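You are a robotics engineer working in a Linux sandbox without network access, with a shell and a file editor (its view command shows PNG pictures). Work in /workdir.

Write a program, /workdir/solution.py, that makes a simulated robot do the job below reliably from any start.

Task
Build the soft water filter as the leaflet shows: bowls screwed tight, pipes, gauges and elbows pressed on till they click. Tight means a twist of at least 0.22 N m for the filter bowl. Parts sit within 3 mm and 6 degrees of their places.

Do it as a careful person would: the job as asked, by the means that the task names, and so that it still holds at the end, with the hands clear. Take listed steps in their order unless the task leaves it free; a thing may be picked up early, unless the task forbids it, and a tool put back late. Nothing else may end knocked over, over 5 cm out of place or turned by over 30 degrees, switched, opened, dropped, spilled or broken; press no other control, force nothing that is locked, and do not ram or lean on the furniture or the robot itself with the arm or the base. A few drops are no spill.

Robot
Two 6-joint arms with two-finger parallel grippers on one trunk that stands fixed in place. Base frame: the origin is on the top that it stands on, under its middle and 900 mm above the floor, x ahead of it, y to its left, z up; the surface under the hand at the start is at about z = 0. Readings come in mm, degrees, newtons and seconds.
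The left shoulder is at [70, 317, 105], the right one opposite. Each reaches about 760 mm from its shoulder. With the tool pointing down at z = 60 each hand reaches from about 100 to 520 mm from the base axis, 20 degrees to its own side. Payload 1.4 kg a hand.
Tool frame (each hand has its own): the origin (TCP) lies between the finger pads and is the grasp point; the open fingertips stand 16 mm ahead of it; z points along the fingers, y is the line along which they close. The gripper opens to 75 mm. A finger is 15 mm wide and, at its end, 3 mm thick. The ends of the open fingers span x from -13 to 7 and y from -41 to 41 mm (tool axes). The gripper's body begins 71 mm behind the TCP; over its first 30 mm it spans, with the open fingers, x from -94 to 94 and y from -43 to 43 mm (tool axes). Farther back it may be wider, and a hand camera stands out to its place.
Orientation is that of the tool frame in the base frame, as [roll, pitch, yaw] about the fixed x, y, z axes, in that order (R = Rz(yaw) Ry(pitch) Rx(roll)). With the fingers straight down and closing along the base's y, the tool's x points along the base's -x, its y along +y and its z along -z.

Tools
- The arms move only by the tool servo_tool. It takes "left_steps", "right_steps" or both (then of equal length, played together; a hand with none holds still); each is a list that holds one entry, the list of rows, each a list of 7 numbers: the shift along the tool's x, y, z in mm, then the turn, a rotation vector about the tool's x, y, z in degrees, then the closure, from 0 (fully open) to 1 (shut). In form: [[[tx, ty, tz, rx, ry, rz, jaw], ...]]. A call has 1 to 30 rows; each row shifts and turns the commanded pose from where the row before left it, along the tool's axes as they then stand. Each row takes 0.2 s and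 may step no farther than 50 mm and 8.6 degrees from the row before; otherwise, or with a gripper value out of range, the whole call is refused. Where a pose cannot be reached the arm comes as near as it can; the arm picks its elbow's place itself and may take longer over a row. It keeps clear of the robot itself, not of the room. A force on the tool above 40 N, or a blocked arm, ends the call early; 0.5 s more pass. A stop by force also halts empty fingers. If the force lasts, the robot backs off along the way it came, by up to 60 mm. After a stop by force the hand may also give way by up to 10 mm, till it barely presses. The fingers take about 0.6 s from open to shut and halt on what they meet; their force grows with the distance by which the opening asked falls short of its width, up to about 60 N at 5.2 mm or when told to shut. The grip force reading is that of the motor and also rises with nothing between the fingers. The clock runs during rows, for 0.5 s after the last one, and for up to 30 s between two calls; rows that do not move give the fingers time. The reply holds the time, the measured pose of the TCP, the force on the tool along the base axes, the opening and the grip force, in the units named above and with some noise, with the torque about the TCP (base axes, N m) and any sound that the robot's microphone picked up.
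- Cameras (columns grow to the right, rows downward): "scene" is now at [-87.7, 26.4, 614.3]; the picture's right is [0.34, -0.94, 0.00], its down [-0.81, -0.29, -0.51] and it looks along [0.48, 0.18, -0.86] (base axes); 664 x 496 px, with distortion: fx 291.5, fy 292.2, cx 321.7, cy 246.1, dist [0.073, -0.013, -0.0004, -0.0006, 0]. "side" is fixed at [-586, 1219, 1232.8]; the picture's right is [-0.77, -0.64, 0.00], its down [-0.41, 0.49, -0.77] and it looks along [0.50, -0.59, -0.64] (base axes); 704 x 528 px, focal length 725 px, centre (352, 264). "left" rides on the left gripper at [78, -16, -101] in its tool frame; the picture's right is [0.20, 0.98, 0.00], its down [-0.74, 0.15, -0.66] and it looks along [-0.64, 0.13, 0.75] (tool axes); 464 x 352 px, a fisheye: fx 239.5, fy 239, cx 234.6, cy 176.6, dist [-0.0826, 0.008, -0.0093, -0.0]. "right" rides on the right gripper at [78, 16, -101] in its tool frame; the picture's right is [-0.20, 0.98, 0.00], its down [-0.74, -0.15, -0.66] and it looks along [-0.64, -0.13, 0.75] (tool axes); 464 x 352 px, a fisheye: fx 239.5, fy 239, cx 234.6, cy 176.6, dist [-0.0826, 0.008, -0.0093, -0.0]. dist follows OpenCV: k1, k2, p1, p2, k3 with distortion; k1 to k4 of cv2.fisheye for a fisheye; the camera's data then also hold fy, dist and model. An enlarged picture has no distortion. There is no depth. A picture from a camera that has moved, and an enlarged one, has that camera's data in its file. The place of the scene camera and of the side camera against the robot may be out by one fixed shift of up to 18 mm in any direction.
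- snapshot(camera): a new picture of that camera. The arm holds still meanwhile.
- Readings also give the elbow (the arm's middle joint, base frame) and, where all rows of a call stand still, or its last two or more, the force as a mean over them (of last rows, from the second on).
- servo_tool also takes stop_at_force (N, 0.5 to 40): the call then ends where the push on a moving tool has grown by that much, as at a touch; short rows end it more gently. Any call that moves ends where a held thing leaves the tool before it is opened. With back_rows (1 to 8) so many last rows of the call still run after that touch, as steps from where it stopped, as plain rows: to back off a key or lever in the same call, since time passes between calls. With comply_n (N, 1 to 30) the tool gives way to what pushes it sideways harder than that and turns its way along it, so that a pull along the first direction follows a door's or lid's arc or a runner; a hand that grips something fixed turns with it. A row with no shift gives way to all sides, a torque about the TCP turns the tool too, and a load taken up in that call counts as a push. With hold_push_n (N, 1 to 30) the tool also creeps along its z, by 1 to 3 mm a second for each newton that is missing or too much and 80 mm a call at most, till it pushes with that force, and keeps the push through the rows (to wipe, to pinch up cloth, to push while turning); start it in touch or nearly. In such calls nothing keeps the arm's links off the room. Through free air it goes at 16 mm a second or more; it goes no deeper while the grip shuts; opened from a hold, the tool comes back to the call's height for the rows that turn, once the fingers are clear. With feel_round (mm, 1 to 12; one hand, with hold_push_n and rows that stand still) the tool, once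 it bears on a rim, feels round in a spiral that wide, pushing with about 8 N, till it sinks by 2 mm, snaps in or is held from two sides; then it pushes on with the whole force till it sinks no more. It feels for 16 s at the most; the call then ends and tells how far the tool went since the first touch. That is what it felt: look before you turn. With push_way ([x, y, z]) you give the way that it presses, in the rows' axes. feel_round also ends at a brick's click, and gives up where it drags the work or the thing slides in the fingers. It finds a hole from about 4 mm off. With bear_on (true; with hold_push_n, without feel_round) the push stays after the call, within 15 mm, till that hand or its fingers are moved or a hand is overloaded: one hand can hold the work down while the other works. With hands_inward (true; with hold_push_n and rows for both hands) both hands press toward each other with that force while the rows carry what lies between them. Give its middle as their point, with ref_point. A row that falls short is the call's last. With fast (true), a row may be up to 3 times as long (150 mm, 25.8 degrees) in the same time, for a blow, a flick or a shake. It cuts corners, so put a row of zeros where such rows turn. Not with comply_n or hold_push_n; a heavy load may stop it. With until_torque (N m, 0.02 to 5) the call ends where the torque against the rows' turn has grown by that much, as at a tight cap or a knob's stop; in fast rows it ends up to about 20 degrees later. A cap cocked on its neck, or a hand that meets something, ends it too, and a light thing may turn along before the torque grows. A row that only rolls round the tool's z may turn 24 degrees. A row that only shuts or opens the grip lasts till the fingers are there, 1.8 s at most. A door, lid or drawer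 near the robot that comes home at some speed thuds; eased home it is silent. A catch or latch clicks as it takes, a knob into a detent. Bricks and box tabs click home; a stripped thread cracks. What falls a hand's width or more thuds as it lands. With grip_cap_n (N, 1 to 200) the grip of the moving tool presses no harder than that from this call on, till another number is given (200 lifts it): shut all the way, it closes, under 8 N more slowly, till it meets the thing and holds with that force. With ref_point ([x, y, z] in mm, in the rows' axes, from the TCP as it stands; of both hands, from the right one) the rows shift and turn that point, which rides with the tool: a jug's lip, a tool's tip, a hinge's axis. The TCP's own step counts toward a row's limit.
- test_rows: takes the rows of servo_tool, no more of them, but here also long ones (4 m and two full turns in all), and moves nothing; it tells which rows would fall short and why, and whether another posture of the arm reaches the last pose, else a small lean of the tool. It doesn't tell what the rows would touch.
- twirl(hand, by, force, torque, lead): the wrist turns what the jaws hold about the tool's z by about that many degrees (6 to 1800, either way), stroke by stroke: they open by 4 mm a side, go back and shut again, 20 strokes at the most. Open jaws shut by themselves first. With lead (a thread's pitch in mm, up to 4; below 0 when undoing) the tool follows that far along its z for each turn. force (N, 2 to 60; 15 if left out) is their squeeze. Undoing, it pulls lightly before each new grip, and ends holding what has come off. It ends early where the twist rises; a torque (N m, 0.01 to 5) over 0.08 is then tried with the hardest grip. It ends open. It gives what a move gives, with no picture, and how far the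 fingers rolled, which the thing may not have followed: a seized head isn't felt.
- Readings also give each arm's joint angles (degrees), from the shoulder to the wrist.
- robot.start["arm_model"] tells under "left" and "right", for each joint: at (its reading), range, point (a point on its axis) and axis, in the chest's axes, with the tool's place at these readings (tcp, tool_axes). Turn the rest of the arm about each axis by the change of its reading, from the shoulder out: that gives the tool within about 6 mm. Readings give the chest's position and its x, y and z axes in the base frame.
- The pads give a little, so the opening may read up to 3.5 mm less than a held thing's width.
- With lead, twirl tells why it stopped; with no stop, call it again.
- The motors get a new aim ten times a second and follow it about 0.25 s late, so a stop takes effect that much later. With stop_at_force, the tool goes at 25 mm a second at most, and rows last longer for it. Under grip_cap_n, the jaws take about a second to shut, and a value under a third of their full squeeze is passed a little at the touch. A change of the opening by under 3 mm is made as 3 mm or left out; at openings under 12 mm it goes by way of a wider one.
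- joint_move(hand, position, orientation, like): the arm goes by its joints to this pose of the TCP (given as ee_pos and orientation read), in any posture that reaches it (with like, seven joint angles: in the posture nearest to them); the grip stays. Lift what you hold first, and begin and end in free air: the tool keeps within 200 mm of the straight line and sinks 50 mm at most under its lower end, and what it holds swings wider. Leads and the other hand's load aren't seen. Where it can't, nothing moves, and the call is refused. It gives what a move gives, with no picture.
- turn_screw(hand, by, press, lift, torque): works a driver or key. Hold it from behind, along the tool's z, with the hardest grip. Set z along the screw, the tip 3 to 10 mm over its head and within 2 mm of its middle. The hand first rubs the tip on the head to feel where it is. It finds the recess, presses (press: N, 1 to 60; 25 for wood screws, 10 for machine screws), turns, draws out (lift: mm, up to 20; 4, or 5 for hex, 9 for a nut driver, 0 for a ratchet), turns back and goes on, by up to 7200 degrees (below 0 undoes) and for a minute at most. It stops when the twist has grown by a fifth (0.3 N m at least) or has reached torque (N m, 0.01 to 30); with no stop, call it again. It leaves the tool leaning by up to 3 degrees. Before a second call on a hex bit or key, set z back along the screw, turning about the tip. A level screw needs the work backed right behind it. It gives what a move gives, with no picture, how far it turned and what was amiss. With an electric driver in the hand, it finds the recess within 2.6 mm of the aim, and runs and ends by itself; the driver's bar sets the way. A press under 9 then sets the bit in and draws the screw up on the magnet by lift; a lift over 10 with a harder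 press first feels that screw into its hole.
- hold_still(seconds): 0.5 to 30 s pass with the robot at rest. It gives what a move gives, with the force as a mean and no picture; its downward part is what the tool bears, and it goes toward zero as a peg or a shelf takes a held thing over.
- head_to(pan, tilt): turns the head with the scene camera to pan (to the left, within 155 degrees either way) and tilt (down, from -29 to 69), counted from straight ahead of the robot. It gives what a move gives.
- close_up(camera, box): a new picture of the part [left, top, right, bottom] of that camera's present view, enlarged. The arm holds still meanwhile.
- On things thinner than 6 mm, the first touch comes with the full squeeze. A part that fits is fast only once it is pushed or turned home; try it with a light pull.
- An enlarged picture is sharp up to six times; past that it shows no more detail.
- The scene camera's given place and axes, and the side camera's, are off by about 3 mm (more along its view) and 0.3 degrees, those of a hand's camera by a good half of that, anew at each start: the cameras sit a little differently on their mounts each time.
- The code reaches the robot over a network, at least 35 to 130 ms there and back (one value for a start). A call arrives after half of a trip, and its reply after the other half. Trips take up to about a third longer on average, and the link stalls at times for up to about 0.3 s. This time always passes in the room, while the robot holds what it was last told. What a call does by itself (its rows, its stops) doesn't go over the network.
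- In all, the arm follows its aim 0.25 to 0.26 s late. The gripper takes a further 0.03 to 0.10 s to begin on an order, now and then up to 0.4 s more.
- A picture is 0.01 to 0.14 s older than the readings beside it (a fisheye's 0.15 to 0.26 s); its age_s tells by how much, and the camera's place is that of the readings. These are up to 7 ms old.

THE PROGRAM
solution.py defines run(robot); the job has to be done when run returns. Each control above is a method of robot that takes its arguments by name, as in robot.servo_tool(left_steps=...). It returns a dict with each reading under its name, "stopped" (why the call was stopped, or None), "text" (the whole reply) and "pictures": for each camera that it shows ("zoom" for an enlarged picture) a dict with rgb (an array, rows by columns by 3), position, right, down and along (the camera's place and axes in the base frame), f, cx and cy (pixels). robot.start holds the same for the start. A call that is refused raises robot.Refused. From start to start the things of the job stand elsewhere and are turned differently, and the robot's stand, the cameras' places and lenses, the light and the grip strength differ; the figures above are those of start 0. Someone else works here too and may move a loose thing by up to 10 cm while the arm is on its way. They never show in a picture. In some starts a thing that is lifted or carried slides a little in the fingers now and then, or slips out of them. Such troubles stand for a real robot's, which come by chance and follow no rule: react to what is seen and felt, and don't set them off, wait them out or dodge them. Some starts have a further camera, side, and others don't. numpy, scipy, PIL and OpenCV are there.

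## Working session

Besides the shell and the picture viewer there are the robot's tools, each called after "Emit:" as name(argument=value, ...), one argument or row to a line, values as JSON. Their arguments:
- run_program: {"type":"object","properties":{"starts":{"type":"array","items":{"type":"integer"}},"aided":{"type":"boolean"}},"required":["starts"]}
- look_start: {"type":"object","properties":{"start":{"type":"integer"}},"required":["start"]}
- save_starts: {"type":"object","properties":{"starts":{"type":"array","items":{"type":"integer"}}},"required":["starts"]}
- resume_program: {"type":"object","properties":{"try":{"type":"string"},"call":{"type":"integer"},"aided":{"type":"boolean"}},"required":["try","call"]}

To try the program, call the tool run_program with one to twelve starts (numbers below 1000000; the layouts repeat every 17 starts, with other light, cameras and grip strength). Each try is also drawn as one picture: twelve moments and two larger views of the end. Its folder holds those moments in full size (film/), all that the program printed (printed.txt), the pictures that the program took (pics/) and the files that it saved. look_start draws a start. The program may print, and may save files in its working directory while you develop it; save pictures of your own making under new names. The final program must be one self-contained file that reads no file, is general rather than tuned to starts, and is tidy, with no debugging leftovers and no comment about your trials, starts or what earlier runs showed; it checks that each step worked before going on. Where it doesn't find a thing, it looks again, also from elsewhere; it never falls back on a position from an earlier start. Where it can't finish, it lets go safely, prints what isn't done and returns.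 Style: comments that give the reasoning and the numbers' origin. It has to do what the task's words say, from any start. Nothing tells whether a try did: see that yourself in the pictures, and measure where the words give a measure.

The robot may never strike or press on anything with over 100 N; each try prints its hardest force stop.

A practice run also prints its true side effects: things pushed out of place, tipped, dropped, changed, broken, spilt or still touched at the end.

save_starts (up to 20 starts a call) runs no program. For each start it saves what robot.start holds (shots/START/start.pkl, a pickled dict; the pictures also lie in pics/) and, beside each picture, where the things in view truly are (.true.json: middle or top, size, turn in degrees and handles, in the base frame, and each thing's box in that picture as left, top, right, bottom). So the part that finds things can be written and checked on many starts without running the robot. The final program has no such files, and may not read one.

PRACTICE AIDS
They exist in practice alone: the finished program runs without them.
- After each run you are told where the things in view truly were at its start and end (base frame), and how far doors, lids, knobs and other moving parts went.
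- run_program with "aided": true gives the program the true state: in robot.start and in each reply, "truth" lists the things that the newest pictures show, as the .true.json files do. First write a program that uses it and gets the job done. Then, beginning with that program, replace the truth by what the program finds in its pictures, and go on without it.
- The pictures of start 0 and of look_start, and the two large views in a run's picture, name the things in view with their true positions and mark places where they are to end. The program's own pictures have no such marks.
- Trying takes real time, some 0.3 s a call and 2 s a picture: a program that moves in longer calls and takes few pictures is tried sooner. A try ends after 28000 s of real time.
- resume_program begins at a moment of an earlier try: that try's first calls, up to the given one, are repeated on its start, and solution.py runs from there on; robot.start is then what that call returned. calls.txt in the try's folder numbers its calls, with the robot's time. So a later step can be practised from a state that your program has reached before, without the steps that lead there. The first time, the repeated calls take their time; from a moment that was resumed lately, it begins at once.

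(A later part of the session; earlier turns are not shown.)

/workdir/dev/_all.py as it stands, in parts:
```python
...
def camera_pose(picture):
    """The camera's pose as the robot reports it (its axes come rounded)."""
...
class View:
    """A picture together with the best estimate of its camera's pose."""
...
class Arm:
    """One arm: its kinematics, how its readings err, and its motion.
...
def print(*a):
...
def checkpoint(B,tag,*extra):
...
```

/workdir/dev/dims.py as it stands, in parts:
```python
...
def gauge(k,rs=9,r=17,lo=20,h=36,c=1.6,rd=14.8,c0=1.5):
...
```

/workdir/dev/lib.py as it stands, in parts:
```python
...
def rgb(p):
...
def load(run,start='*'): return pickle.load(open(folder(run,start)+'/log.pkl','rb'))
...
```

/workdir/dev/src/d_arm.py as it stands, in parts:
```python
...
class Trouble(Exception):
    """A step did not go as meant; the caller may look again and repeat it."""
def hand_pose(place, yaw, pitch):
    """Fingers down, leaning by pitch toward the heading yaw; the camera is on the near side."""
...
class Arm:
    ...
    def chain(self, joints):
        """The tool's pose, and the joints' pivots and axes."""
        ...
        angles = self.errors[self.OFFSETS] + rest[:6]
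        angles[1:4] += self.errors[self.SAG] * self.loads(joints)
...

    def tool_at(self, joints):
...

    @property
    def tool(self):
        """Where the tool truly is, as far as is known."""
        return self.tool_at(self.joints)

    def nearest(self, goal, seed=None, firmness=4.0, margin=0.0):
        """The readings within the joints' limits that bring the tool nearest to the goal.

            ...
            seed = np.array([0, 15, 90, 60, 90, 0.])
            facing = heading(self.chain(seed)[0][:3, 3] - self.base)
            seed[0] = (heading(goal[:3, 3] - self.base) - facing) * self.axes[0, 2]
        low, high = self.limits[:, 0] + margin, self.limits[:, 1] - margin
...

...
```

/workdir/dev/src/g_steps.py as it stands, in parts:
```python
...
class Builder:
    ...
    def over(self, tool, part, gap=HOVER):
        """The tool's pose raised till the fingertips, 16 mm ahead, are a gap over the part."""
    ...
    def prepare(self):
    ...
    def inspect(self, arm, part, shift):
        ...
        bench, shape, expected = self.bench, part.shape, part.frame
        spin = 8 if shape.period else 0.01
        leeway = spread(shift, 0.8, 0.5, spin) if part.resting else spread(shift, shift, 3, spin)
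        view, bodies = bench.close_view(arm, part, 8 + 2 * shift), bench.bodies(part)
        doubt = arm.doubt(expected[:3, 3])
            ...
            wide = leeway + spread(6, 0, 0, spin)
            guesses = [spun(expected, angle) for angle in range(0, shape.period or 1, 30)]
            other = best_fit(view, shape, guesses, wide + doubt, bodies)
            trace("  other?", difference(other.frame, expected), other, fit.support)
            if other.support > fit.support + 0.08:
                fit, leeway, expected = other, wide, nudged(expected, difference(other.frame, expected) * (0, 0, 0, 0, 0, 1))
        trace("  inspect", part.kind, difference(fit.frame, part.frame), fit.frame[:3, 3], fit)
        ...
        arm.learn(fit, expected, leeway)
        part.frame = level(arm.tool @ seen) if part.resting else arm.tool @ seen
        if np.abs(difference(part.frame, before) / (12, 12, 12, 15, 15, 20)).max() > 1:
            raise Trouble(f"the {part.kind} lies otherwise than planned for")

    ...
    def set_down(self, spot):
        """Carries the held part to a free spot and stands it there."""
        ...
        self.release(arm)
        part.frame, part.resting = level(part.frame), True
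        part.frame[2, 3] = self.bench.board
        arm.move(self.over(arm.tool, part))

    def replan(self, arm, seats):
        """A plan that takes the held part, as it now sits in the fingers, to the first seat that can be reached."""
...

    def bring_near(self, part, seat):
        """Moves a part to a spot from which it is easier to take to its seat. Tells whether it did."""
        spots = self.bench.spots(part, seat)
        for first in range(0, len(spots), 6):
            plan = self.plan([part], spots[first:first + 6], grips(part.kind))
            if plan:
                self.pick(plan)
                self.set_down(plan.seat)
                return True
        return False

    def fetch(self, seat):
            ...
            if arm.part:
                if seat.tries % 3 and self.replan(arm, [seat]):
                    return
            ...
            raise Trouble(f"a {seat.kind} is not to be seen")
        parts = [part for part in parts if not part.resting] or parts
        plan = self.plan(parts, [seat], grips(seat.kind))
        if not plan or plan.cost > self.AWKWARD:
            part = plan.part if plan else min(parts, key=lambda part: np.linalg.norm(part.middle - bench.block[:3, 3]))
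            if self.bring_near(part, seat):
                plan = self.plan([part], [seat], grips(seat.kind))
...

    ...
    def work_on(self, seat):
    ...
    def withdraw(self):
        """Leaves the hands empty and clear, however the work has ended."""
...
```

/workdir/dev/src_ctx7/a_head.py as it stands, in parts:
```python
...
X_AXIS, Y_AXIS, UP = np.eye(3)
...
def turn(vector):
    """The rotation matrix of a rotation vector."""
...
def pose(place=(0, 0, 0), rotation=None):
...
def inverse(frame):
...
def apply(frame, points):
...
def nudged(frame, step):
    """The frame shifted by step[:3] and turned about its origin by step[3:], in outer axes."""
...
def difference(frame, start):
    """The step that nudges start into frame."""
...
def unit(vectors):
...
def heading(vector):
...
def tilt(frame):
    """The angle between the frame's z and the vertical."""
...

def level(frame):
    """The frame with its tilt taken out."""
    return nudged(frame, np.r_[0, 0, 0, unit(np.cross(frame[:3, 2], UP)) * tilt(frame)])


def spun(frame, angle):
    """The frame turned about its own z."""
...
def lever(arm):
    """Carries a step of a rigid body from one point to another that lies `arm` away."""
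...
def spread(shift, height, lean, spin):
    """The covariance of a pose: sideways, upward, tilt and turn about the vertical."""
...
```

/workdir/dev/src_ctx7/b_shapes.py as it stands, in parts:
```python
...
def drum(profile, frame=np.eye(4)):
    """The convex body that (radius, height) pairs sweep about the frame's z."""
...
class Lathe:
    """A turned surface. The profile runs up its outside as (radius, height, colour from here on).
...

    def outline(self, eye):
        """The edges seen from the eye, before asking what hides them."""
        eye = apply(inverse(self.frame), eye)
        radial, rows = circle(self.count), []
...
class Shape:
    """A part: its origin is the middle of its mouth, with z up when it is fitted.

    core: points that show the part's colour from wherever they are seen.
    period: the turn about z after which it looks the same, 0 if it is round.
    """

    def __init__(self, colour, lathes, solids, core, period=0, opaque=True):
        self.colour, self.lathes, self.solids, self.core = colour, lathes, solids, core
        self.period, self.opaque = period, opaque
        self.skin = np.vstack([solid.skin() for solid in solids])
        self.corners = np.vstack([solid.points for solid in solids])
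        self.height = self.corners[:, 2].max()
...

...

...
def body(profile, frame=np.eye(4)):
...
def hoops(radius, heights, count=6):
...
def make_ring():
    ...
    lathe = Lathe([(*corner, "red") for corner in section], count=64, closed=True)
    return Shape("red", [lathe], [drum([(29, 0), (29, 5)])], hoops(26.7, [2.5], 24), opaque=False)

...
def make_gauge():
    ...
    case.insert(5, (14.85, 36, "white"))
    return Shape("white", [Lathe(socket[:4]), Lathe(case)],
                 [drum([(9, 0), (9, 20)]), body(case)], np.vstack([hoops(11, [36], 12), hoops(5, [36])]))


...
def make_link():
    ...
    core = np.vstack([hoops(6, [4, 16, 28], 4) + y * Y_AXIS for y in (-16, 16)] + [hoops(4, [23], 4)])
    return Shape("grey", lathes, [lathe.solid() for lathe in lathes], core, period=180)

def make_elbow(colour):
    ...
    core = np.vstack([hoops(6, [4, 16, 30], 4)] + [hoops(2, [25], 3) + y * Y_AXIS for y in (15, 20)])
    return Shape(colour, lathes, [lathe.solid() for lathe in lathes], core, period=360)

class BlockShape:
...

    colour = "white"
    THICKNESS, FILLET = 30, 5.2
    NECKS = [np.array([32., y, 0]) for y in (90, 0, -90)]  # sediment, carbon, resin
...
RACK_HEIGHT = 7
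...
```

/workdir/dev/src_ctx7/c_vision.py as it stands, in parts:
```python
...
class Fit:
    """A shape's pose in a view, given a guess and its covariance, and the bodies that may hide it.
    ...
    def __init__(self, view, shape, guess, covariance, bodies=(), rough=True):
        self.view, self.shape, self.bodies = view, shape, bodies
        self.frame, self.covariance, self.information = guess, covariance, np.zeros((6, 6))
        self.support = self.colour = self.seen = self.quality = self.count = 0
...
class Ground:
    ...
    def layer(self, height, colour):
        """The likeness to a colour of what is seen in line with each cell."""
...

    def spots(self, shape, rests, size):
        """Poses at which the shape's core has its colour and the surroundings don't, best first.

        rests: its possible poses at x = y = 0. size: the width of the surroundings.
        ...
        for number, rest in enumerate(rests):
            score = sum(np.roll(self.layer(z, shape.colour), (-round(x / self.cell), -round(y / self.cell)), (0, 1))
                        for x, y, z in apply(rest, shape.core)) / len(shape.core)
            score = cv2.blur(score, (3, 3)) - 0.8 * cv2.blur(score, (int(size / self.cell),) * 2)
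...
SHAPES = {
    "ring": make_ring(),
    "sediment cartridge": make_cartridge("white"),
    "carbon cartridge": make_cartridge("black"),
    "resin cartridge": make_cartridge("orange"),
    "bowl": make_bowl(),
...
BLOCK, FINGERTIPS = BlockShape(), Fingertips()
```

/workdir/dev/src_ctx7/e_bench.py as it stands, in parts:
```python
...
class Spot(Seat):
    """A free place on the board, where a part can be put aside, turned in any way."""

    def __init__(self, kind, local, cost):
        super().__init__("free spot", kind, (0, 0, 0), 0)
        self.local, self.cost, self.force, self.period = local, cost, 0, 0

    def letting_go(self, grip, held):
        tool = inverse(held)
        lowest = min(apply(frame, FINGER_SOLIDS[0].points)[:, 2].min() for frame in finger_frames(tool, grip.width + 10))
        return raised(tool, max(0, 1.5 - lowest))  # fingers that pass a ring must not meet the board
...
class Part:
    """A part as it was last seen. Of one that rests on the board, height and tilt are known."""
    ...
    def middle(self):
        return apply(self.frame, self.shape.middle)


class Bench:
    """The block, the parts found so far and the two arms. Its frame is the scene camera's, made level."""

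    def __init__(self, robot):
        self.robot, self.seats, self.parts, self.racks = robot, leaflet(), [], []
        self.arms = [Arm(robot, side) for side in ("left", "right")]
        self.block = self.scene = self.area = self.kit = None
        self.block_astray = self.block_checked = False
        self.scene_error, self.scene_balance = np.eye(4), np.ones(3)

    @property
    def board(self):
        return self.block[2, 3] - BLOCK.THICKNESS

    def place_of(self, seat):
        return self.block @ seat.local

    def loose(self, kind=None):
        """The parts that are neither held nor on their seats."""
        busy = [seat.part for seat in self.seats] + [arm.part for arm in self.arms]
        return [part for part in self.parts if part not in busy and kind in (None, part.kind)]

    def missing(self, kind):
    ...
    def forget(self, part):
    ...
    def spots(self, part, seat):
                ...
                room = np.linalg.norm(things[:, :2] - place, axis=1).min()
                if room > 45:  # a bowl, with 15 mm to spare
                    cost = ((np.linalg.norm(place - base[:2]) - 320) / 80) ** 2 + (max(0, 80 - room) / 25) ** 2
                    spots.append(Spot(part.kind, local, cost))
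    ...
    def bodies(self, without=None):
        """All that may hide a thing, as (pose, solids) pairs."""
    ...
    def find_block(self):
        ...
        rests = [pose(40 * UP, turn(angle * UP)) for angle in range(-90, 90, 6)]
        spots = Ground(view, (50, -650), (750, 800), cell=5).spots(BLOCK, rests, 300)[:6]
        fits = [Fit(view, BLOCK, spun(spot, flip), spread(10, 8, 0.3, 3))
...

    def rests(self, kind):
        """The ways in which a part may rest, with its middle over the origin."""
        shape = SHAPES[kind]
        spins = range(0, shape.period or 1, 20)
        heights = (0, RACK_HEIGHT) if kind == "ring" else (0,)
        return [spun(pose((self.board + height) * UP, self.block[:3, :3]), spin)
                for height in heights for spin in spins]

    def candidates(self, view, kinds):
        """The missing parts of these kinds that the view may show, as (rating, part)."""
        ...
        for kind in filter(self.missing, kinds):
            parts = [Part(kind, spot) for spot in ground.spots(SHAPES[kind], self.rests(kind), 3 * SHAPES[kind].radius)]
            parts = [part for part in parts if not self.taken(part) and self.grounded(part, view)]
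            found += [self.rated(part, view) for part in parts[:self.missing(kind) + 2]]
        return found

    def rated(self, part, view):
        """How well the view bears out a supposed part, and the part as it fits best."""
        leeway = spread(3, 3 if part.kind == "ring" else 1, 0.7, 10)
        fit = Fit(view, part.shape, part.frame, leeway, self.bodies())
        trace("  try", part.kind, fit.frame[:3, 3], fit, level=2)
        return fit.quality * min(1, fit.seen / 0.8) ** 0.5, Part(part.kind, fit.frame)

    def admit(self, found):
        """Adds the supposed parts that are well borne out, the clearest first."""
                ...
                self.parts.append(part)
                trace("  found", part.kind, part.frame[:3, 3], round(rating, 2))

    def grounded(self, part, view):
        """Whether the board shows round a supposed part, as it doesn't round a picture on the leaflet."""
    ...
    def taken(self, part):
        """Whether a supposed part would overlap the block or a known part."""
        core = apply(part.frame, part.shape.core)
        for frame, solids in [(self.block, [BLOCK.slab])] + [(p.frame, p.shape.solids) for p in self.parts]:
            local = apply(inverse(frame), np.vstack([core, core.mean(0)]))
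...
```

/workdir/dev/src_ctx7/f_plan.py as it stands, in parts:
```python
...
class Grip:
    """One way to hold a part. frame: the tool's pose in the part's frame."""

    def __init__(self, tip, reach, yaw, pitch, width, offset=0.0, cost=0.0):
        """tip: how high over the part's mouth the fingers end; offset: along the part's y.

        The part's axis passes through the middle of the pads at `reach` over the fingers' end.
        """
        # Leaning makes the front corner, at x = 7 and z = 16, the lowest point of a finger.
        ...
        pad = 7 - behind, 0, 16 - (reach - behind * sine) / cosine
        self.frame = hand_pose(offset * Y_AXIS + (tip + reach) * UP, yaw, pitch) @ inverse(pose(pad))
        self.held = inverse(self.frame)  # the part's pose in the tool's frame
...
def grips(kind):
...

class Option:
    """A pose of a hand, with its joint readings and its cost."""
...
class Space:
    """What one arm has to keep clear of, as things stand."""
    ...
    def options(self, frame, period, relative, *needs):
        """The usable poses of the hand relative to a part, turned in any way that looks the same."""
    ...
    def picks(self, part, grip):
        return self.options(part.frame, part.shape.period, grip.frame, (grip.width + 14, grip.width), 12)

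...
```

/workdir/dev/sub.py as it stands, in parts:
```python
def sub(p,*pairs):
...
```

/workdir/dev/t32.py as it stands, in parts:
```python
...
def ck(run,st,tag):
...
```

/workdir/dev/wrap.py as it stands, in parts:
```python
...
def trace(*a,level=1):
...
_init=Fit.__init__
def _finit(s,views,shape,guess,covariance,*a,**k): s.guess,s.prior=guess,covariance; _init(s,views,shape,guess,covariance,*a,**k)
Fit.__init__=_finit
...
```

View /workdir/m.png

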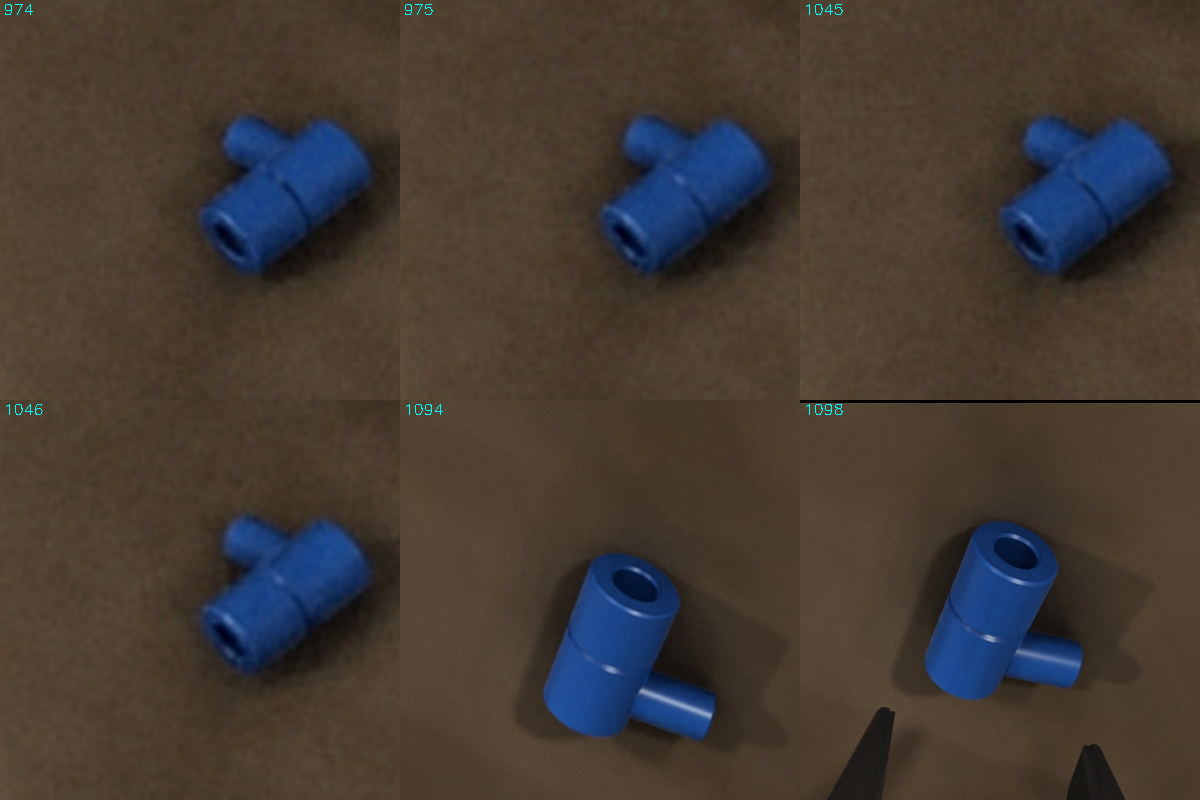

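```bash
cd /workdir/dev; python3 - <<'EOF'
from lib import *
for run,st,cs in ((30,54,[969]),(26,47,[274,483,696])):
    L=load(run,st)
    for c in cs:
        for k in (c-3,c-1,c):
            r=L[k][2]; print(st,k,L[k][0],r.get('clock'),r.get('left_ee_pos'),r.get('left_orientation'),r.get('left_width'),len(L[k][1].get('left_steps',[[]])[0]))
        print()
EOF
```

```text
54 966 servo_tool 1780.6 [249.7, 553.0, 42.6] [-176.0, 45.5, -86.3] 16.8 4
54 968 servo_tool 1782.5 [250.8, 553.4, 62.6] [-175.4, 45.7, -86.0] 16.8 4
54 969 servo_tool 1786.6 [327.3, 449.2, 72.3] [-176.8, 52.0, -147.0] 0.0 20

47 271 servo_tool 573.8 [388.3, 487.4, 96.7] [177.2, 30.7, 178.0] 54.2 4
47 273 servo_tool 575.9 [386.9, 486.3, 113.3] [177.7, 30.1, 178.2] 54.2 4
47 274 servo_tool 579.7 [385.9, 483.9, 220.4] [177.5, 30.4, 178.1] 0.0 30

47 480 servo_tool 979.8 [389.2, 401.7, 98.4] [177.2, 39.4, 177.8] 54.2 4
47 482 servo_tool 982.0 [387.1, 400.9, 113.7] [177.6, 38.8, 178.1] 54.2 4
47 483 servo_tool 984.8 [387.2, 397.3, 232.5] [177.1, 39.4, 177.6] 0.0 22

47 693 servo_tool 1377.2 [383.9, 569.7, 99.6] [178.0, 46.8, -136.6] 52.5 4
47 695 servo_tool 1379.3 [382.2, 567.7, 113.5] [177.9, 45.9, -136.7] 52.5 4
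47 696 servo_tool 1382.1 [384.3, 568.5, 206.4] [178.1, 47.0, -136.5] 0.0 27
```

```bash
cd /workdir/dev; cp -r src src_030; cat > /tmp/ed.py <<'EOF'
from sub import sub
sub('a_head.py', '''def level(frame):
    """The frame with its tilt taken out."""
    return nudged(frame, np.r_[0, 0, 0, unit(np.cross(frame[:3, 2], UP)) * tilt(frame)])


''', '''def facing(frame):
    """The turn about the vertical that gives y the heading of the frame's y."""
    return turn((heading(frame[:3, 1]) - 90) * UP)


''')
sub('d_arm.py', '''            facing = heading(self.chain(seed)[0][:3, 3] - self.base)
            seed[0] = (heading(goal[:3, 3] - self.base) - facing) * self.axes[0, 2]''',
'''            ahead = heading(self.chain(seed)[0][:3, 3] - self.base)
            seed[0] = (heading(goal[:3, 3] - self.base) - ahead) * self.axes[0, 2]''')
sub('b_shapes.py', '''    period: the turn about z after which it looks the same, 0 if it is round.
    """

    def __init__(self, colour, lathes, solids, core, period=0, opaque=True):
        self.colour, self.lathes, self.solids, self.core = colour, lathes, solids, core
        self.period, self.opaque = period, opaque
''', '''    period: the turn about z after which it looks the same, 0 if it is round.
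    leans: the turns about y at which it may come to rest if it falls over.
    """

    def __init__(self, colour, lathes, solids, core, period=0, leans=(90,), opaque=True):
        self.lathes, self.solids, self.period, self.leans, self.opaque = lathes, solids, period, leans, opaque
        self.look = self.fallen_look = colour, core
''',
'''    def outline(self, eye):
        rows = np.vstack([lathe.outline(eye) for lathe in self.lathes])
''', '''    def rest(self, lean):
        """Its pose when it is turned about y and touches z = 0, with its middle over the origin."""
        rotation = turn(lean * Y_AXIS)
        return pose(-np.r_[rotation[:2] @ self.middle, (self.corners @ rotation[2]).min()], rotation)

    def outline(self, eye):
        rows = np.vstack([lathe.outline(eye) for lathe in self.lathes])
''',
'''hoops(26.7, [2.5], 24), opaque=False)''', '''hoops(26.7, [2.5], 24), leans=(), opaque=False)''',
'''    return Shape("white", [Lathe(socket[:4]), Lathe(case)],
                 [drum([(9, 0), (9, 20)]), body(case)], np.vstack([hoops(11, [36], 12), hoops(5, [36])]))
''', '''    gauge = Shape("white", [Lathe(socket[:4]), Lathe(case)], [drum([(9, 0), (9, 20)]), body(case)],
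                  np.vstack([hoops(11, [36], 12), hoops(5, [36])]), leans=(69, 90, 180))
    gauge.fallen_look = "brass", hoops(5, [3, 8])  # the dial may face away
    return gauge
''',
'''core, period=180)''', '''core, period=180, leans=(90, 180))''',
'''core, period=360)''', '''core, period=360, leans=(90, -90, 180))''',
'''    colour = "white"
    THICKNESS''', '''    THICKNESS''')
sub('c_vision.py', '''    def spots(self, shape, rests, size):
        """Poses at which the shape's core has its colour and the surroundings don't, best first.
''', '''    def spots(self, colour, core, rests, size):
        """Poses at which a shape's core has its colour and the surroundings don't, best first.
''',
'''self.layer(z, shape.colour)''', '''self.layer(z, colour)''',
'''in apply(rest, shape.core)) / len(shape.core)''', '''in apply(rest, core)) / len(core)''',
'''        self.view, self.shape, self.bodies = view, shape, bodies
''', '''        self.view, self.shape, self.guess, self.bodies = view, shape, guess, bodies
''')
sub('e_bench.py', '''    """A free place on the board, where a part can be put aside, turned in any way."""

    def __init__(self, kind, local, cost):
        super().__init__("free spot", kind, (0, 0, 0), 0)
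        self.local, self.cost, self.force, self.period = local, cost, 0, 0

    def letting_go(self, grip, held):
        tool = inverse(held)
''', '''    """A free place on the board, where a part can be put aside.

    lean: how it is to rest there. It is let go `short` degrees from that, and drops the rest.
    """

    def __init__(self, kind, local, cost, lean=0, short=0, period=0):
        super().__init__("free spot", kind, (0, 0, 0), 0)
        self.local, self.cost, self.force, self.period = local, cost, 0, period
        self.rest, self.askew = SHAPES[kind].rest(lean), SHAPES[kind].rest(lean + short)

    def letting_go(self, grip, held):
        tool = self.askew @ inverse(held)
''',
'''        return apply(self.frame, self.shape.middle)
''', '''        return apply(self.frame, self.shape.middle)

    @property
    def fallen(self):
        return tilt(self.frame) > 45

    @property
    def lean(self):
        """The nearest of the turns about y at which it can rest."""
        return max((0, *self.shape.leans), key=lambda lean: turn(lean * Y_AXIS)[2] @ self.frame[2, :3])

    def leeway(self, shift, spin):
        """The covariance of its pose, when its middle is known to within a shift."""
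        if not self.resting:
            return spread(shift, shift, 3, spin)
        carried = lever((self.frame[:3, 3] - self.middle) * (1, 1, 0))
        # A fallen elbow rolls by 8 degrees, till its spout meets the board.
        return carried @ spread(shift, 0.8, 4 if self.fallen else 0.5, spin) @ carried.T

    def move_to(self, seen):
        """Takes over a measured pose; of one that rests, only the place and the heading."""
        rotation = facing(seen) @ turn(self.lean * Y_AXIS) if self.resting else seen[:3, :3]
        self.frame = pose(apply(seen, self.shape.middle) - rotation @ self.shape.middle, rotation)
''',
'''                if room > 45:  # a bowl, with 15 mm to spare
''', '''                if room > (65 if part.fallen else 45):  # a bowl, with 15 mm to spare
''',
'''.spots(BLOCK, rests, 300)''', '''.spots("white", BLOCK.core, rests, 300)''',
'''    def rests(self, kind):
        """The ways in which a part may rest, with its middle over the origin."""
        shape = SHAPES[kind]
        spins = range(0, shape.period or 1, 20)
        heights = (0, RACK_HEIGHT) if kind == "ring" else (0,)
        return [spun(pose((self.board + height) * UP, self.block[:3, :3]), spin)
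                for height in heights for spin in spins]
''', '''    def rests(self, kind, lean):
        """The poses in which a part may rest at a lean, with its middle over the origin."""
        shape = SHAPES[kind]
        spins = range(0, 360 if lean % 180 else shape.period or 1, 20)
        heights = (0, RACK_HEIGHT) if kind == "ring" else (0,)
        return [spun(pose((self.board + height) * UP, self.block[:3, :3]), spin) @ shape.rest(lean)
                for height in heights for spin in spins]
''',
'''            parts = [Part(kind, spot) for spot in ground.spots(SHAPES[kind], self.rests(kind), 3 * SHAPES[kind].radius)]
            parts = [part for part in parts if not self.taken(part) and self.grounded(part, view)]
            found += [self.rated(part, view) for part in parts[:self.missing(kind) + 2]]
''', '''            shape = SHAPES[kind]
            for lean in (0, *shape.leans) if self.begun else (0,):
                spots = ground.spots(*shape.fallen_look if lean else shape.look, self.rests(kind, lean), 3 * shape.radius)
                parts = [Part(kind, spot) for spot in spots]
                parts = [part for part in parts if not self.taken(part) and self.grounded(part, view)]
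                found += [self.rated(part, view) for part in parts[:self.missing(kind) + 2]]
''',
'''        leeway = spread(3, 3 if part.kind == "ring" else 1, 0.7, 10)
        fit = Fit(view, part.shape, part.frame, leeway, self.bodies())
        trace("  try", part.kind, fit.frame[:3, 3], fit, level=2)
        return fit.quality * min(1, fit.seen / 0.8) ** 0.5, Part(part.kind, fit.frame)
''', '''        centre, bodies, rated = pose(apply(part.frame, part.shape.fallen_look[1].mean(0))), self.bodies(), []
        # Its colour tells little about which way a fallen part points.
        for spin in range(0, 360, 30) if part.fallen else (0,):
            guess = Part(part.kind, spun(centre, spin) @ inverse(centre) @ part.frame)
            leeway = guess.leeway(3, 10) + spread(0, 3 if part.kind == "ring" else 0.6, 0.5, 0)
            fit = Fit(view, part.shape, guess.frame, leeway, bodies)
            trace("  try", part.kind, part.lean, spin, fit.frame[:3, 3], fit, level=2)
            guess.move_to(fit.frame)
            rated.append((fit.quality * min(1, fit.seen / 0.8) ** 0.5, guess))
        return max(rated, key=lambda item: item[0])
''',
'''trace("  found", part.kind, part.frame[:3, 3], round(rating, 2))''', '''trace("  found", part.kind, part.middle, part.lean, heading(part.frame[:3, 1]) - 90, round(rating, 2))''',
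'''        core = apply(part.frame, part.shape.core)
''', '''        core = apply(part.frame, part.shape.look[1])
''',
'''    def place_of(self, seat):''', '''    @property
    def begun(self):
        """Whether stock has been taken; until then, no part can have fallen."""
        return self.area is not None

    def place_of(self, seat):''')
sub('f_plan.py', '''    def __init__(self, tip, reach, yaw, pitch, width, offset=0.0, cost=0.0):
        """tip: how high over the part's mouth the fingers end; offset: along the part's y.

        The part's axis passes through the middle of the pads at `reach` over the fingers' end.
        """''', '''    def __init__(self, tip, reach, yaw, pitch, width, offset=0.0, cost=0.0, base=np.eye(4)):
        """tip: how high over the base the fingers end; offset: along its y.

        The base is a level frame, by default the part's own. Its z axis passes through
        the middle of the pads at `reach` over the fingers' end.
        """''',
'''        self.frame = hand_pose(offset''', '''        self.frame = base @ hand_pose(offset''',
'''class Option:''', '''def turning_grips(part, pitches=range(-38, 49, 6)):
    """Grips on a fallen part that close along its y, so that leaning the hand stands it up."""
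    point, width = {"bowl": ((0, 0, 60), 55), "gauge": ((0, 0, 28), 34), "pipe": ((0, 0, 22), 50),
                    "elbow": ((0, 7.5, 25), 33), "cartridge": ((0, 0, 48), 37)}[part.kind.split()[-1]]
    base = inverse(part.frame) @ pose(apply(part.frame, point), facing(part.frame))
    return [Grip(-6, 6, yaw, pitch, width, base=base) for yaw in (0, 180) for pitch in pitches]


class Option:''',
'''        return self.options(part.frame, part.shape.period, grip.frame, (grip.width + 14, grip.width), 12)''',
'''        period = 360 if part.fallen else part.shape.period
        return self.options(part.frame, period, grip.frame, (grip.width + 14, grip.width), 12)''')
sub('g_steps.py', '''        spin = 8 if shape.period else 0.01
        leeway = spread(shift, 0.8, 0.5, spin) if part.resting else spread(shift, shift, 3, spin)
''', '''        spin = 8 if shape.period or part.fallen else 0.01
        leeway = part.leeway(shift, spin)
''',
'''            guesses = [spun(expected, angle) for angle in range(0, shape.period or 1, 30)]
''', '''            guesses = [spun(expected, angle) for angle in range(0, 1 if part.fallen else shape.period or 1, 30)]
''',
'''fit, leeway, expected = other, wide, nudged(expected, difference(other.frame, expected) * (0, 0, 0, 0, 0, 1))''',
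'''fit, leeway, expected = other, wide, other.guess''',
'''        part.frame = level(arm.tool @ seen) if part.resting else arm.tool @ seen
''', '''        part.move_to(arm.tool @ seen)
''',
'''        part.frame, part.resting = level(part.frame), True
        part.frame[2, 3] = self.bench.board
''', '''        part.frame = pose((*part.frame[:2, 3], self.bench.board + spot.rest[2, 3]), facing(part.frame) @ spot.rest[:3, :3])
        part.resting = True
''',
'''    def bring_near(self, part, seat):
        """Moves a part to a spot from which it is easier to take to its seat. Tells whether it did."""
        spots = self.bench.spots(part, seat)
        for first in range(0, len(spots), 6):
            plan = self.plan([part], spots[first:first + 6], grips(part.kind))
            if plan:
                self.pick(plan)
                self.set_down(plan.seat)
                return True
        return False
''', '''    def shift(self, part, spots, choices):
        """Moves a part to one of the first of the spots that a grip allows. Tells whether it did."""
        spots = iter(spots)
        while batch := list(itertools.islice(spots, 6)):
            plan = self.plan([part], batch, choices)
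            if plan:
                self.pick(plan)
                self.set_down(plan.seat)
                return True
        return False

    def lying_spots(self, part, seat):
        """Yields spots, each with a heading, where a lying part could be gripped to stand it up."""
        spaces = [Space(self.bench, arm, part) for arm in self.bench.arms]
        for spot, spin in itertools.product(self.bench.spots(part, seat), range(0, 360, 30)):
            local = spun(spot.local, spin)
            laid = Part(part.kind, self.bench.block @ local @ part.shape.rest(part.lean))
            # The hand leans over the part's top end.
            costs = [pick.cost for grip in turning_grips(laid, [42]) if grip.frame[2, 2] < 0
                     for space in spaces for pick in space.picks(laid, grip)]
            if costs and min(costs) < 5:
                yield Spot(part.kind, local, spot.cost + min(costs), part.lean, period=360)

    def set_up(self, part, seat):
        """Stands a fallen part up again, a quarter turn at a time.

        Near the board the hand leans only some 40 degrees either way, so the part is let go
        12 degrees short; it would topple from about 25. One that lies awkwardly is first laid anew.
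        """
        for _ in range(4):
            if not part.fallen:
                return
            ends = [(90, 12), (-90, -12)] if part.lean == 180 else [(0, 12 * np.sign(part.lean))]
            spots = [Spot(part.kind, spot.local, spot.cost, *end) for spot in self.bench.spots(part, seat) for end in ends]
            if not (self.shift(part, spots, turning_grips(part))
                    or self.shift(part, self.lying_spots(part, seat), turning_grips(part))):
                break
        raise Trouble(f"the {part.kind} has fallen over and cannot be stood up")
''',
'''                if seat.tries % 3 and self.replan(arm, [seat]):''', '''                if seat.tries % 3 and tilt(arm.source) < 45 and self.replan(arm, [seat]):''',
'''        parts = [part for part in parts if not part.resting] or parts
''', '''        parts = [part for part in parts if part.fallen or not part.resting] or parts
        for part in parts:
            self.set_up(part, seat)
''',
'''            if self.bring_near(part, seat):''', '''            if self.shift(part, bench.spots(part, seat), grips(seat.kind)):''')
sub('wrap.py', "s.guess,s.prior=guess,covariance;", "s.prior=covariance;")
EOF
PYTHONPATH=. python3 /tmp/ed.py; grep -n "level(\|\.colour\b\|\.core" src/*.py | grep -v trace | cut -c1-140
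```

```text
src/b_shapes.py:226:        self.core = np.array(list(itertools.product((-60, -28, 60), range(-148, 149, 37), [0])), float)
src/c_vision.py:179:        self.support = self.colour = self.seen = self.quality = self.count = 0
src/c_vision.py:208:        self.support, self.colour, self.count = on_edge.mean(), colour.mean(), on_edge.sum()
src/c_vision.py:209:        self.quality = self.support * (0.3 + 0.7 * self.colour) * min(1, self.seen / 0.5)
src/e_bench.py:180:        spots = Ground(view, (50, -650), (750, 800), cell=5).spots("white", BLOCK.core, rests, 300)[:6]
src/e_bench.py:340:    points = apply(block, BLOCK.core)
```

```bash
cd /workdir/dev; cat > /tmp/ed.py <<'EOF'
from sub import sub
sub('e_bench.py', '''        return tilt(self.frame) > 45
''', '''        return self.lean != 0
''')
EOF
PYTHONPATH=. python3 /tmp/ed.py; cat > t40.py <<'EOF'
from t32 import *
B=ck(30,54,'inlet elbow'); b=B.bench; L=load(30,54)
part=b.loose('inlet elbow')[0]; b.forget(part); LEVEL[0]=1
for c in (974,975):
    p=rgb(L[c][2]['pictures']['zoom']); v=View(p,b.scene_error@camera_pose(p),b.scene_balance)
    t=time.time(); F=b.candidates(v,['inlet elbow']); print(c,time.time()-t)
    for r,q in F: print('  %.2f'%r,q.lean,q.middle,heading(q.frame[:3,1])-90)
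b.admit(F); part=b.loose('inlet elbow')[0]; seat=b.seats[13]
t=time.time()
ends=[(0,12*np.sign(part.lean))]
spots=[Spot(part.kind,s.local,s.cost,*e) for s in b.spots(part,seat) for e in ends]
pl=B.plan([part],spots[:6],turning_grips(part)); print(time.time()-t)
def desc(pl):
    for o in (pl.pick,pl.place):
        z=o.tool[:3,2]; yaw=heading(o.tool[:3,1])-90; print(pl.arm.side,o.tool[:3,3],'yaw %.0f pitch %.0f'%(yaw,np.degrees(np.arctan2(z@turn(yaw*UP)[:,0],-z[2]))),o.joints,'%.1f'%o.cost)
if pl: desc(pl)
t=time.time(); S=list(itertools.islice(B.lying_spots(part,seat),6)); print(time.time()-t,[(s.local[:2,3],round(heading(s.local[:3,0])),round(s.cost,1)) for s in S])
pl=B.plan([part],S,turning_grips(part)); print(time.time()-t)
if pl: desc(pl)
EOF
python3 t40.py
```

```text
974 4.424699068069458
  0.37 0 [354.6 436.1  26.9] -223.59750472746535
  0.85 90 [361.4 432.5  19.3] -12.603758255997363
  0.51 -90 [361.5 433.   18.8] -14.78915977346935
  0.38 180 [353.  431.6  26.4] -106.2608918950105
975 5.335777282714844
  0.38 0 [354.2 436.2  26.9] -222.18263466764327
  0.00 0 [481.4 184.8  26.9] -39.858033861680724
  0.00 0 [483.4 298.8  26.9] -19.85803386168071
  0.83 90 [361.2 432.5  19.2] -12.858856960664909
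  0.00 90 [495.4 300.8  18.8] 40.141966138319304
  0.00 90 [473.4  80.8  18.8] -99.85803386168071
  0.49 -90 [361.3 432.9  18.8] -14.070673760378668
  0.00 -90 [489.4 194.8  18.8] -79.85803386168072
  0.00 -90 [483.4  80.8  18.8] -259.8580338616807
  0.41 180 [357.  437.5  26.9] -117.78258229645428
  0.00 180 [481.4 186.8  26.9] -99.85803386168071
  0.00 180 [485.4 296.8  26.9] -79.85803386168072
  found inlet elbow [361.2 432.5  19.2] 90 -12.9 0.83
7.15558934211731
0.21794867515563965 [(array([-60., 360.]), -150, np.float64(2.3)), (array([-60., 360.]), -120, np.float64(2.3)), (array([-60., 360.]), -90, np.float64(2.5)), (array([-60., 360.]), -60, np.float64(2.9)), (array([  0., 270.]), 150, np.float64(2.7)), (array([  0., 270.]), 180, np.float64(2.4))]
0.7602791786193848
left [373.6 437.4  29.6] yaw -13 pitch -8 [-20.8  30.4  89.9  65.   93.2 -32. ] 2.2
left [331.5 439.7  29.2] yaw -210 pitch -8 [-43.7   4.3 124.4  47.5  81.5 108. ] 3.3
```

```bash
cd /workdir/dev; cat > /tmp/ed.py <<'EOF'
from sub import sub
sub('f_plan.py', '''def turning_grips(part, pitches=range(-38, 49, 6)):''', '''def turning_grips(part, pitches):''')
sub('g_steps.py', '''            if not (self.shift(part, spots, turning_grips(part))
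                    or self.shift(part, self.lying_spots(part, seat), turning_grips(part))):''',
'''            if not (self.shift(part, spots, turning_grips(part, (-38, -32, -26, 36, 42, 48)))
                    or self.shift(part, self.lying_spots(part, seat), turning_grips(part, range(-24, 49, 12)))):''')
EOF
PYTHONPATH=. python3 /tmp/ed.py; cat > e11.py <<'EOF'
# drops every part once, about 110 mm into its carry
Builder.ATTEMPTS=6
DROP=[None]; DONE=set(); RNG=[None]
_send=Arm.send
def send(s,rows,lag,**o):
    hit=False
    if DROP[0] is not None and s.part:
        rows=[list(r) for r in rows]
        for r in rows:
            DROP[0]-=np.linalg.norm(r[:3])
            if DROP[0]<0: r[6]=max(0,1-(s.grip.width+12)/75); hit=True
    _send(s,rows,lag,**o)
    if hit: DROP[0]=None; trace('DROPPED',s.part.kind); raise Trouble('dropped')
Arm.send=send
_carry=Builder.carry
def carry(s,seat):
    if not isinstance(seat,Spot) and seat.name not in DONE and WHICH(seat):
        DONE.add(seat.name); DROP[0]=RNG[0].uniform(70,150)
    _carry(s,seat); DROP[0]=None
Builder.carry=carry
WHICH=lambda seat: True
def main(R):
    RNG[0]=np.random.default_rng(int(R.start['pictures']['scene']['rgb'].sum()))
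    B=Builder(R); B.prepare()
    for seat in B.bench.seats:
        checkpoint(B,seat.name); B.work_on(seat)
        if not seat.done: B.withdraw(); checkpoint(B,'failed '+seat.name)
    B.withdraw(); print('undone',[s.name for s in B.bench.seats if not s.done])
EOF
./b.sh e11.py
```

```text
(no output)
```

Emit:
run_program(
  starts=[3,8],
)

```text
start 3: the program ran to its end; ended at 2900 s after 1359 calls; force stops 0; side effects: none; picture: runs/031_start3/film.png
truly, at the start (base frame, mm): filter block middle [335.0, 180.0, 35.0], turned -90.0 degrees; sealing ring middle [340.0, -155.0, 19.0], turned -90.0 degrees; sediment cartridge middle [350.0, 480.0, 47.0], turned -90.0 degrees; sealing ring middle [340.0, -240.0, 19.0], turned -90.0 degrees; carbon cartridge middle [350.0, 565.0, 47.0], turned -90.0 degrees; sealing ring middle [440.0, -240.0, 19.0], turned -90.0 degrees; resin cartridge middle [350.0, 395.0, 47.0], turned -90.0 degrees; filter bowl middle [445.0, 395.0, 55.0], turned -90.0 degrees; filter bowl middle [445.0, 480.0, 55.0], turned -90.0 degrees; filter bowl middle [445.0, 565.0, 55.0], turned -90.0 degrees; inlet elbow middle [250.0, 558.0, 26.0], turned -90.0 degrees; outlet elbow middle [250.0, -238.0, 26.0], turned -90.0 degrees; pressure gauge middle [250.0, 480.0, 27.0], turned -90.0 degrees; link pipe middle [250.0, 402.0, 25.0], turned -90.0 degrees; pressure gauge middle [250.0, -160.0, 27.0], turned -90.0 degrees; link pipe middle [440.0, -150.0, 25.0], turned -90.0 degrees
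truly, at the end (base frame, mm): filter block middle [336.0, 181.0, 35.0], turned -90.0 degrees; sealing ring middle [368.0, 272.0, 42.0], turned -12.0 degrees; sediment cartridge middle [369.0, 271.0, 77.0], turned -120.0 degrees; sealing ring middle [367.0, 180.0, 42.0], turned -61.0 degrees; carbon cartridge middle [368.0, 181.0, 77.0], turned -81.0 degrees; sealing ring middle [367.0, 91.0, 42.0], turned -82.0 degrees; resin cartridge middle [368.0, 91.0, 77.0], turned -10.0 degrees; filter bowl middle [368.0, 91.0, 90.0], turned -135.0 degrees; filter bowl middle [368.0, 181.0, 90.0], turned -116.0 degrees; filter bowl middle [368.0, 271.0, 90.0], turned -161.0 degrees; inlet elbow middle [302.0, 578.0, 17.0], turned -116.0 degrees; outlet elbow middle [258.0, -207.0, 26.0], turned -86.0 degrees; pressure gauge middle [290.0, 279.0, 57.0], turned -157.0 degrees; link pipe middle [261.0, 365.0, 29.0], turned -98.0 degrees; pressure gauge middle [290.0, 83.0, 57.0], turned -87.0 degrees; link pipe middle [441.0, -149.0, 25.0], turned -90.0 degrees
sediment sealing ring: dropped
carbon sealing ring: dropped
resin sealing ring: dropped
resin cartridge: dropped
carbon cartridge: dropped
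carbon cartridge: the left hand does not get to its place
carbon cartridge: the left hand does not get to its place
carbon cartridge: the left hand does not get to its place
sediment cartridge: dropped
resin bowl: dropped
carbon bowl: dropped
sediment bowl: dropped
first link pipe: dropped
first link pipe: the link pipe has fallen over and cannot be stood up
first link pipe: the link pipe has fallen over and cannot be stood up
first link pipe: the link pipe has fallen over and cannot be stood up
first link pipe: the link pipe has fallen over and cannot be stood up
first link pipe: the link pipe has fallen over and cannot be stood up
second link pipe: the link pipe has fallen over and cannot be stood up
second link pipe: the link pipe has fallen over and cannot be stood up
second link pipe: the link pipe has fallen over and cannot be stood up
second link pipe: the link pipe has fallen over and cannot be stood up
second link pipe: the link pipe has fallen over and cannot be stood up
second link pipe: the link pipe has fallen over and cannot be stood up
inlet gauge: dropped
outlet gauge: dropped
inlet elbow: dropped
inlet elbow: the fingers have missed
inlet elbow: the fingers have missed
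inlet elbow: the fingers have missed
inlet elbow: the fingers have missed
inlet elbow: the fingers have missed
outlet elbow: dropped
outlet elbow: the outlet elbow is not where it was
outlet elbow: the outlet elbow is not where it was
outlet elbow: the outlet elbow is not where it was
outlet elbow: the outlet elbow is not where it was
outlet elbow: the outlet elbow is not where it was
undone ['first link pipe', 'second link pipe', 'inlet elbow', 'outlet elbow']
cpu 854

start 8: the program ran to its end; ended at 3437 s after 1510 calls; force stops 0; side effects: none; picture: runs/031_start8/film.png
truly, at the start (base frame, mm): filter block middle [307.0, 188.0, 35.0], turned -90.0 degrees; sealing ring middle [312.0, -147.0, 19.0], turned -90.0 degrees; sediment cartridge middle [322.0, 488.0, 47.0], turned -90.0 degrees; sealing ring middle [312.0, -232.0, 19.0], turned -90.0 degrees; carbon cartridge middle [322.0, 573.0, 47.0], turned -90.0 degrees; sealing ring middle [412.0, -232.0, 19.0], turned -90.0 degrees; resin cartridge middle [322.0, 403.0, 47.0], turned -90.0 degrees; filter bowl middle [417.0, 403.0, 55.0], turned -90.0 degrees; filter bowl middle [417.0, 488.0, 55.0], turned -90.0 degrees; filter bowl middle [417.0, 573.0, 55.0], turned -90.0 degrees; inlet elbow middle [222.0, 565.0, 26.0], turned -90.0 degrees; outlet elbow middle [222.0, -230.0, 26.0], turned -90.0 degrees; pressure gauge middle [222.0, 488.0, 27.0], turned -90.0 degrees; link pipe middle [222.0, 410.0, 25.0], turned -90.0 degrees; pressure gauge middle [222.0, -152.0, 27.0], turned -90.0 degrees; link pipe middle [412.0, -142.0, 25.0], turned -90.0 degrees
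truly, at the end (base frame, mm): filter block middle [307.0, 188.0, 35.0], turned -90.0 degrees; sealing ring middle [311.0, -134.0, 17.0], turned -87.0 degrees; sediment cartridge middle [338.0, 278.0, 77.0], turned -140.0 degrees; sealing ring middle [338.0, 279.0, 42.0], turned 1.0 degrees; carbon cartridge middle [338.0, 188.0, 77.0], turned -120.0 degrees; sealing ring middle [338.0, 187.0, 42.0], turned -61.0 degrees; resin cartridge middle [288.0, 287.0, 57.0], turned 9.0 degrees; filter bowl middle [339.0, 98.0, 90.0], turned -128.0 degrees; filter bowl middle [339.0, 188.0, 90.0], turned -120.0 degrees; filter bowl middle [373.0, 554.0, 55.0], turned -78.0 degrees; inlet elbow middle [222.0, 565.0, 26.0], turned -90.0 degrees; outlet elbow middle [222.0, -229.0, 26.0], turned -90.0 degrees; pressure gauge middle [233.0, 433.0, 27.0], turned -87.0 degrees; link pipe middle [261.0, 232.0, 55.0], turned -90.0 degrees; pressure gauge middle [261.0, 90.0, 57.0], turned -96.0 degrees; link pipe middle [261.0, 144.0, 55.0], turned -90.0 degrees
sediment sealing ring: dropped
carbon sealing ring: dropped
carbon sealing ring: the ring is not where it was
carbon sealing ring: the ring is not where it was
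carbon sealing ring: the ring is not where it was
carbon sealing ring: the ring is not where it was
resin sealing ring: no hand can take the ring to its seat
resin sealing ring: no hand can take the ring to its seat
resin sealing ring: no hand can take the ring to its seat
resin sealing ring: no hand can take the ring to its seat
resin sealing ring: no hand can take the ring to its seat
resin sealing ring: no hand can take the ring to its seat
resin cartridge: dropped
resin cartridge: the resin cartridge is not where it was
resin cartridge: the resin cartridge is not where it was
resin cartridge: the resin cartridge is not where it was
resin cartridge: the resin cartridge is not where it was
resin cartridge: the resin cartridge is not where it was
carbon cartridge: dropped
sediment cartridge: dropped
resin bowl: dropped
carbon bowl: dropped
sediment bowl: dropped
sediment bowl: the bowl is not where it was
sediment bowl: the bowl is not where it was
sediment bowl: the block is not where it was
sediment bowl: the block is not where it was
sediment bowl: the block is not where it was
first link pipe: dropped
second link pipe: dropped
inlet gauge: dropped
inlet gauge: the block is not where it was
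inlet gauge: the filter block is not to be seen
inlet gauge: the filter block is not to be seen
inlet gauge: the filter block is not to be seen
inlet gauge: the filter block is not to be seen
outlet gauge: dropped
outlet gauge: the filter block is not to be seen
outlet gauge: the filter block is not to be seen
outlet gauge: the filter block is not to be seen
inlet elbow: dropped
inlet elbow: the block is not where it was
inlet elbow: the filter block is not to be seen
inlet elbow: the filter block is not to be seen
inlet elbow: the filter block is not to be seen
inlet elbow: the filter block is not to be seen
outlet elbow: dropped
outlet elbow: the filter block is not to be seen
outlet elbow: the filter block is not to be seen
outlet elbow: the filter block is not to be seen
outlet elbow: the filter block is not to be seen
outlet elbow: the filter block is not to be seen
undone ['resin sealing ring', 'resin cartridge', 'sediment bowl', 'inlet gauge', 'inlet elbow', 'outlet elbow']
cpu 1292
```

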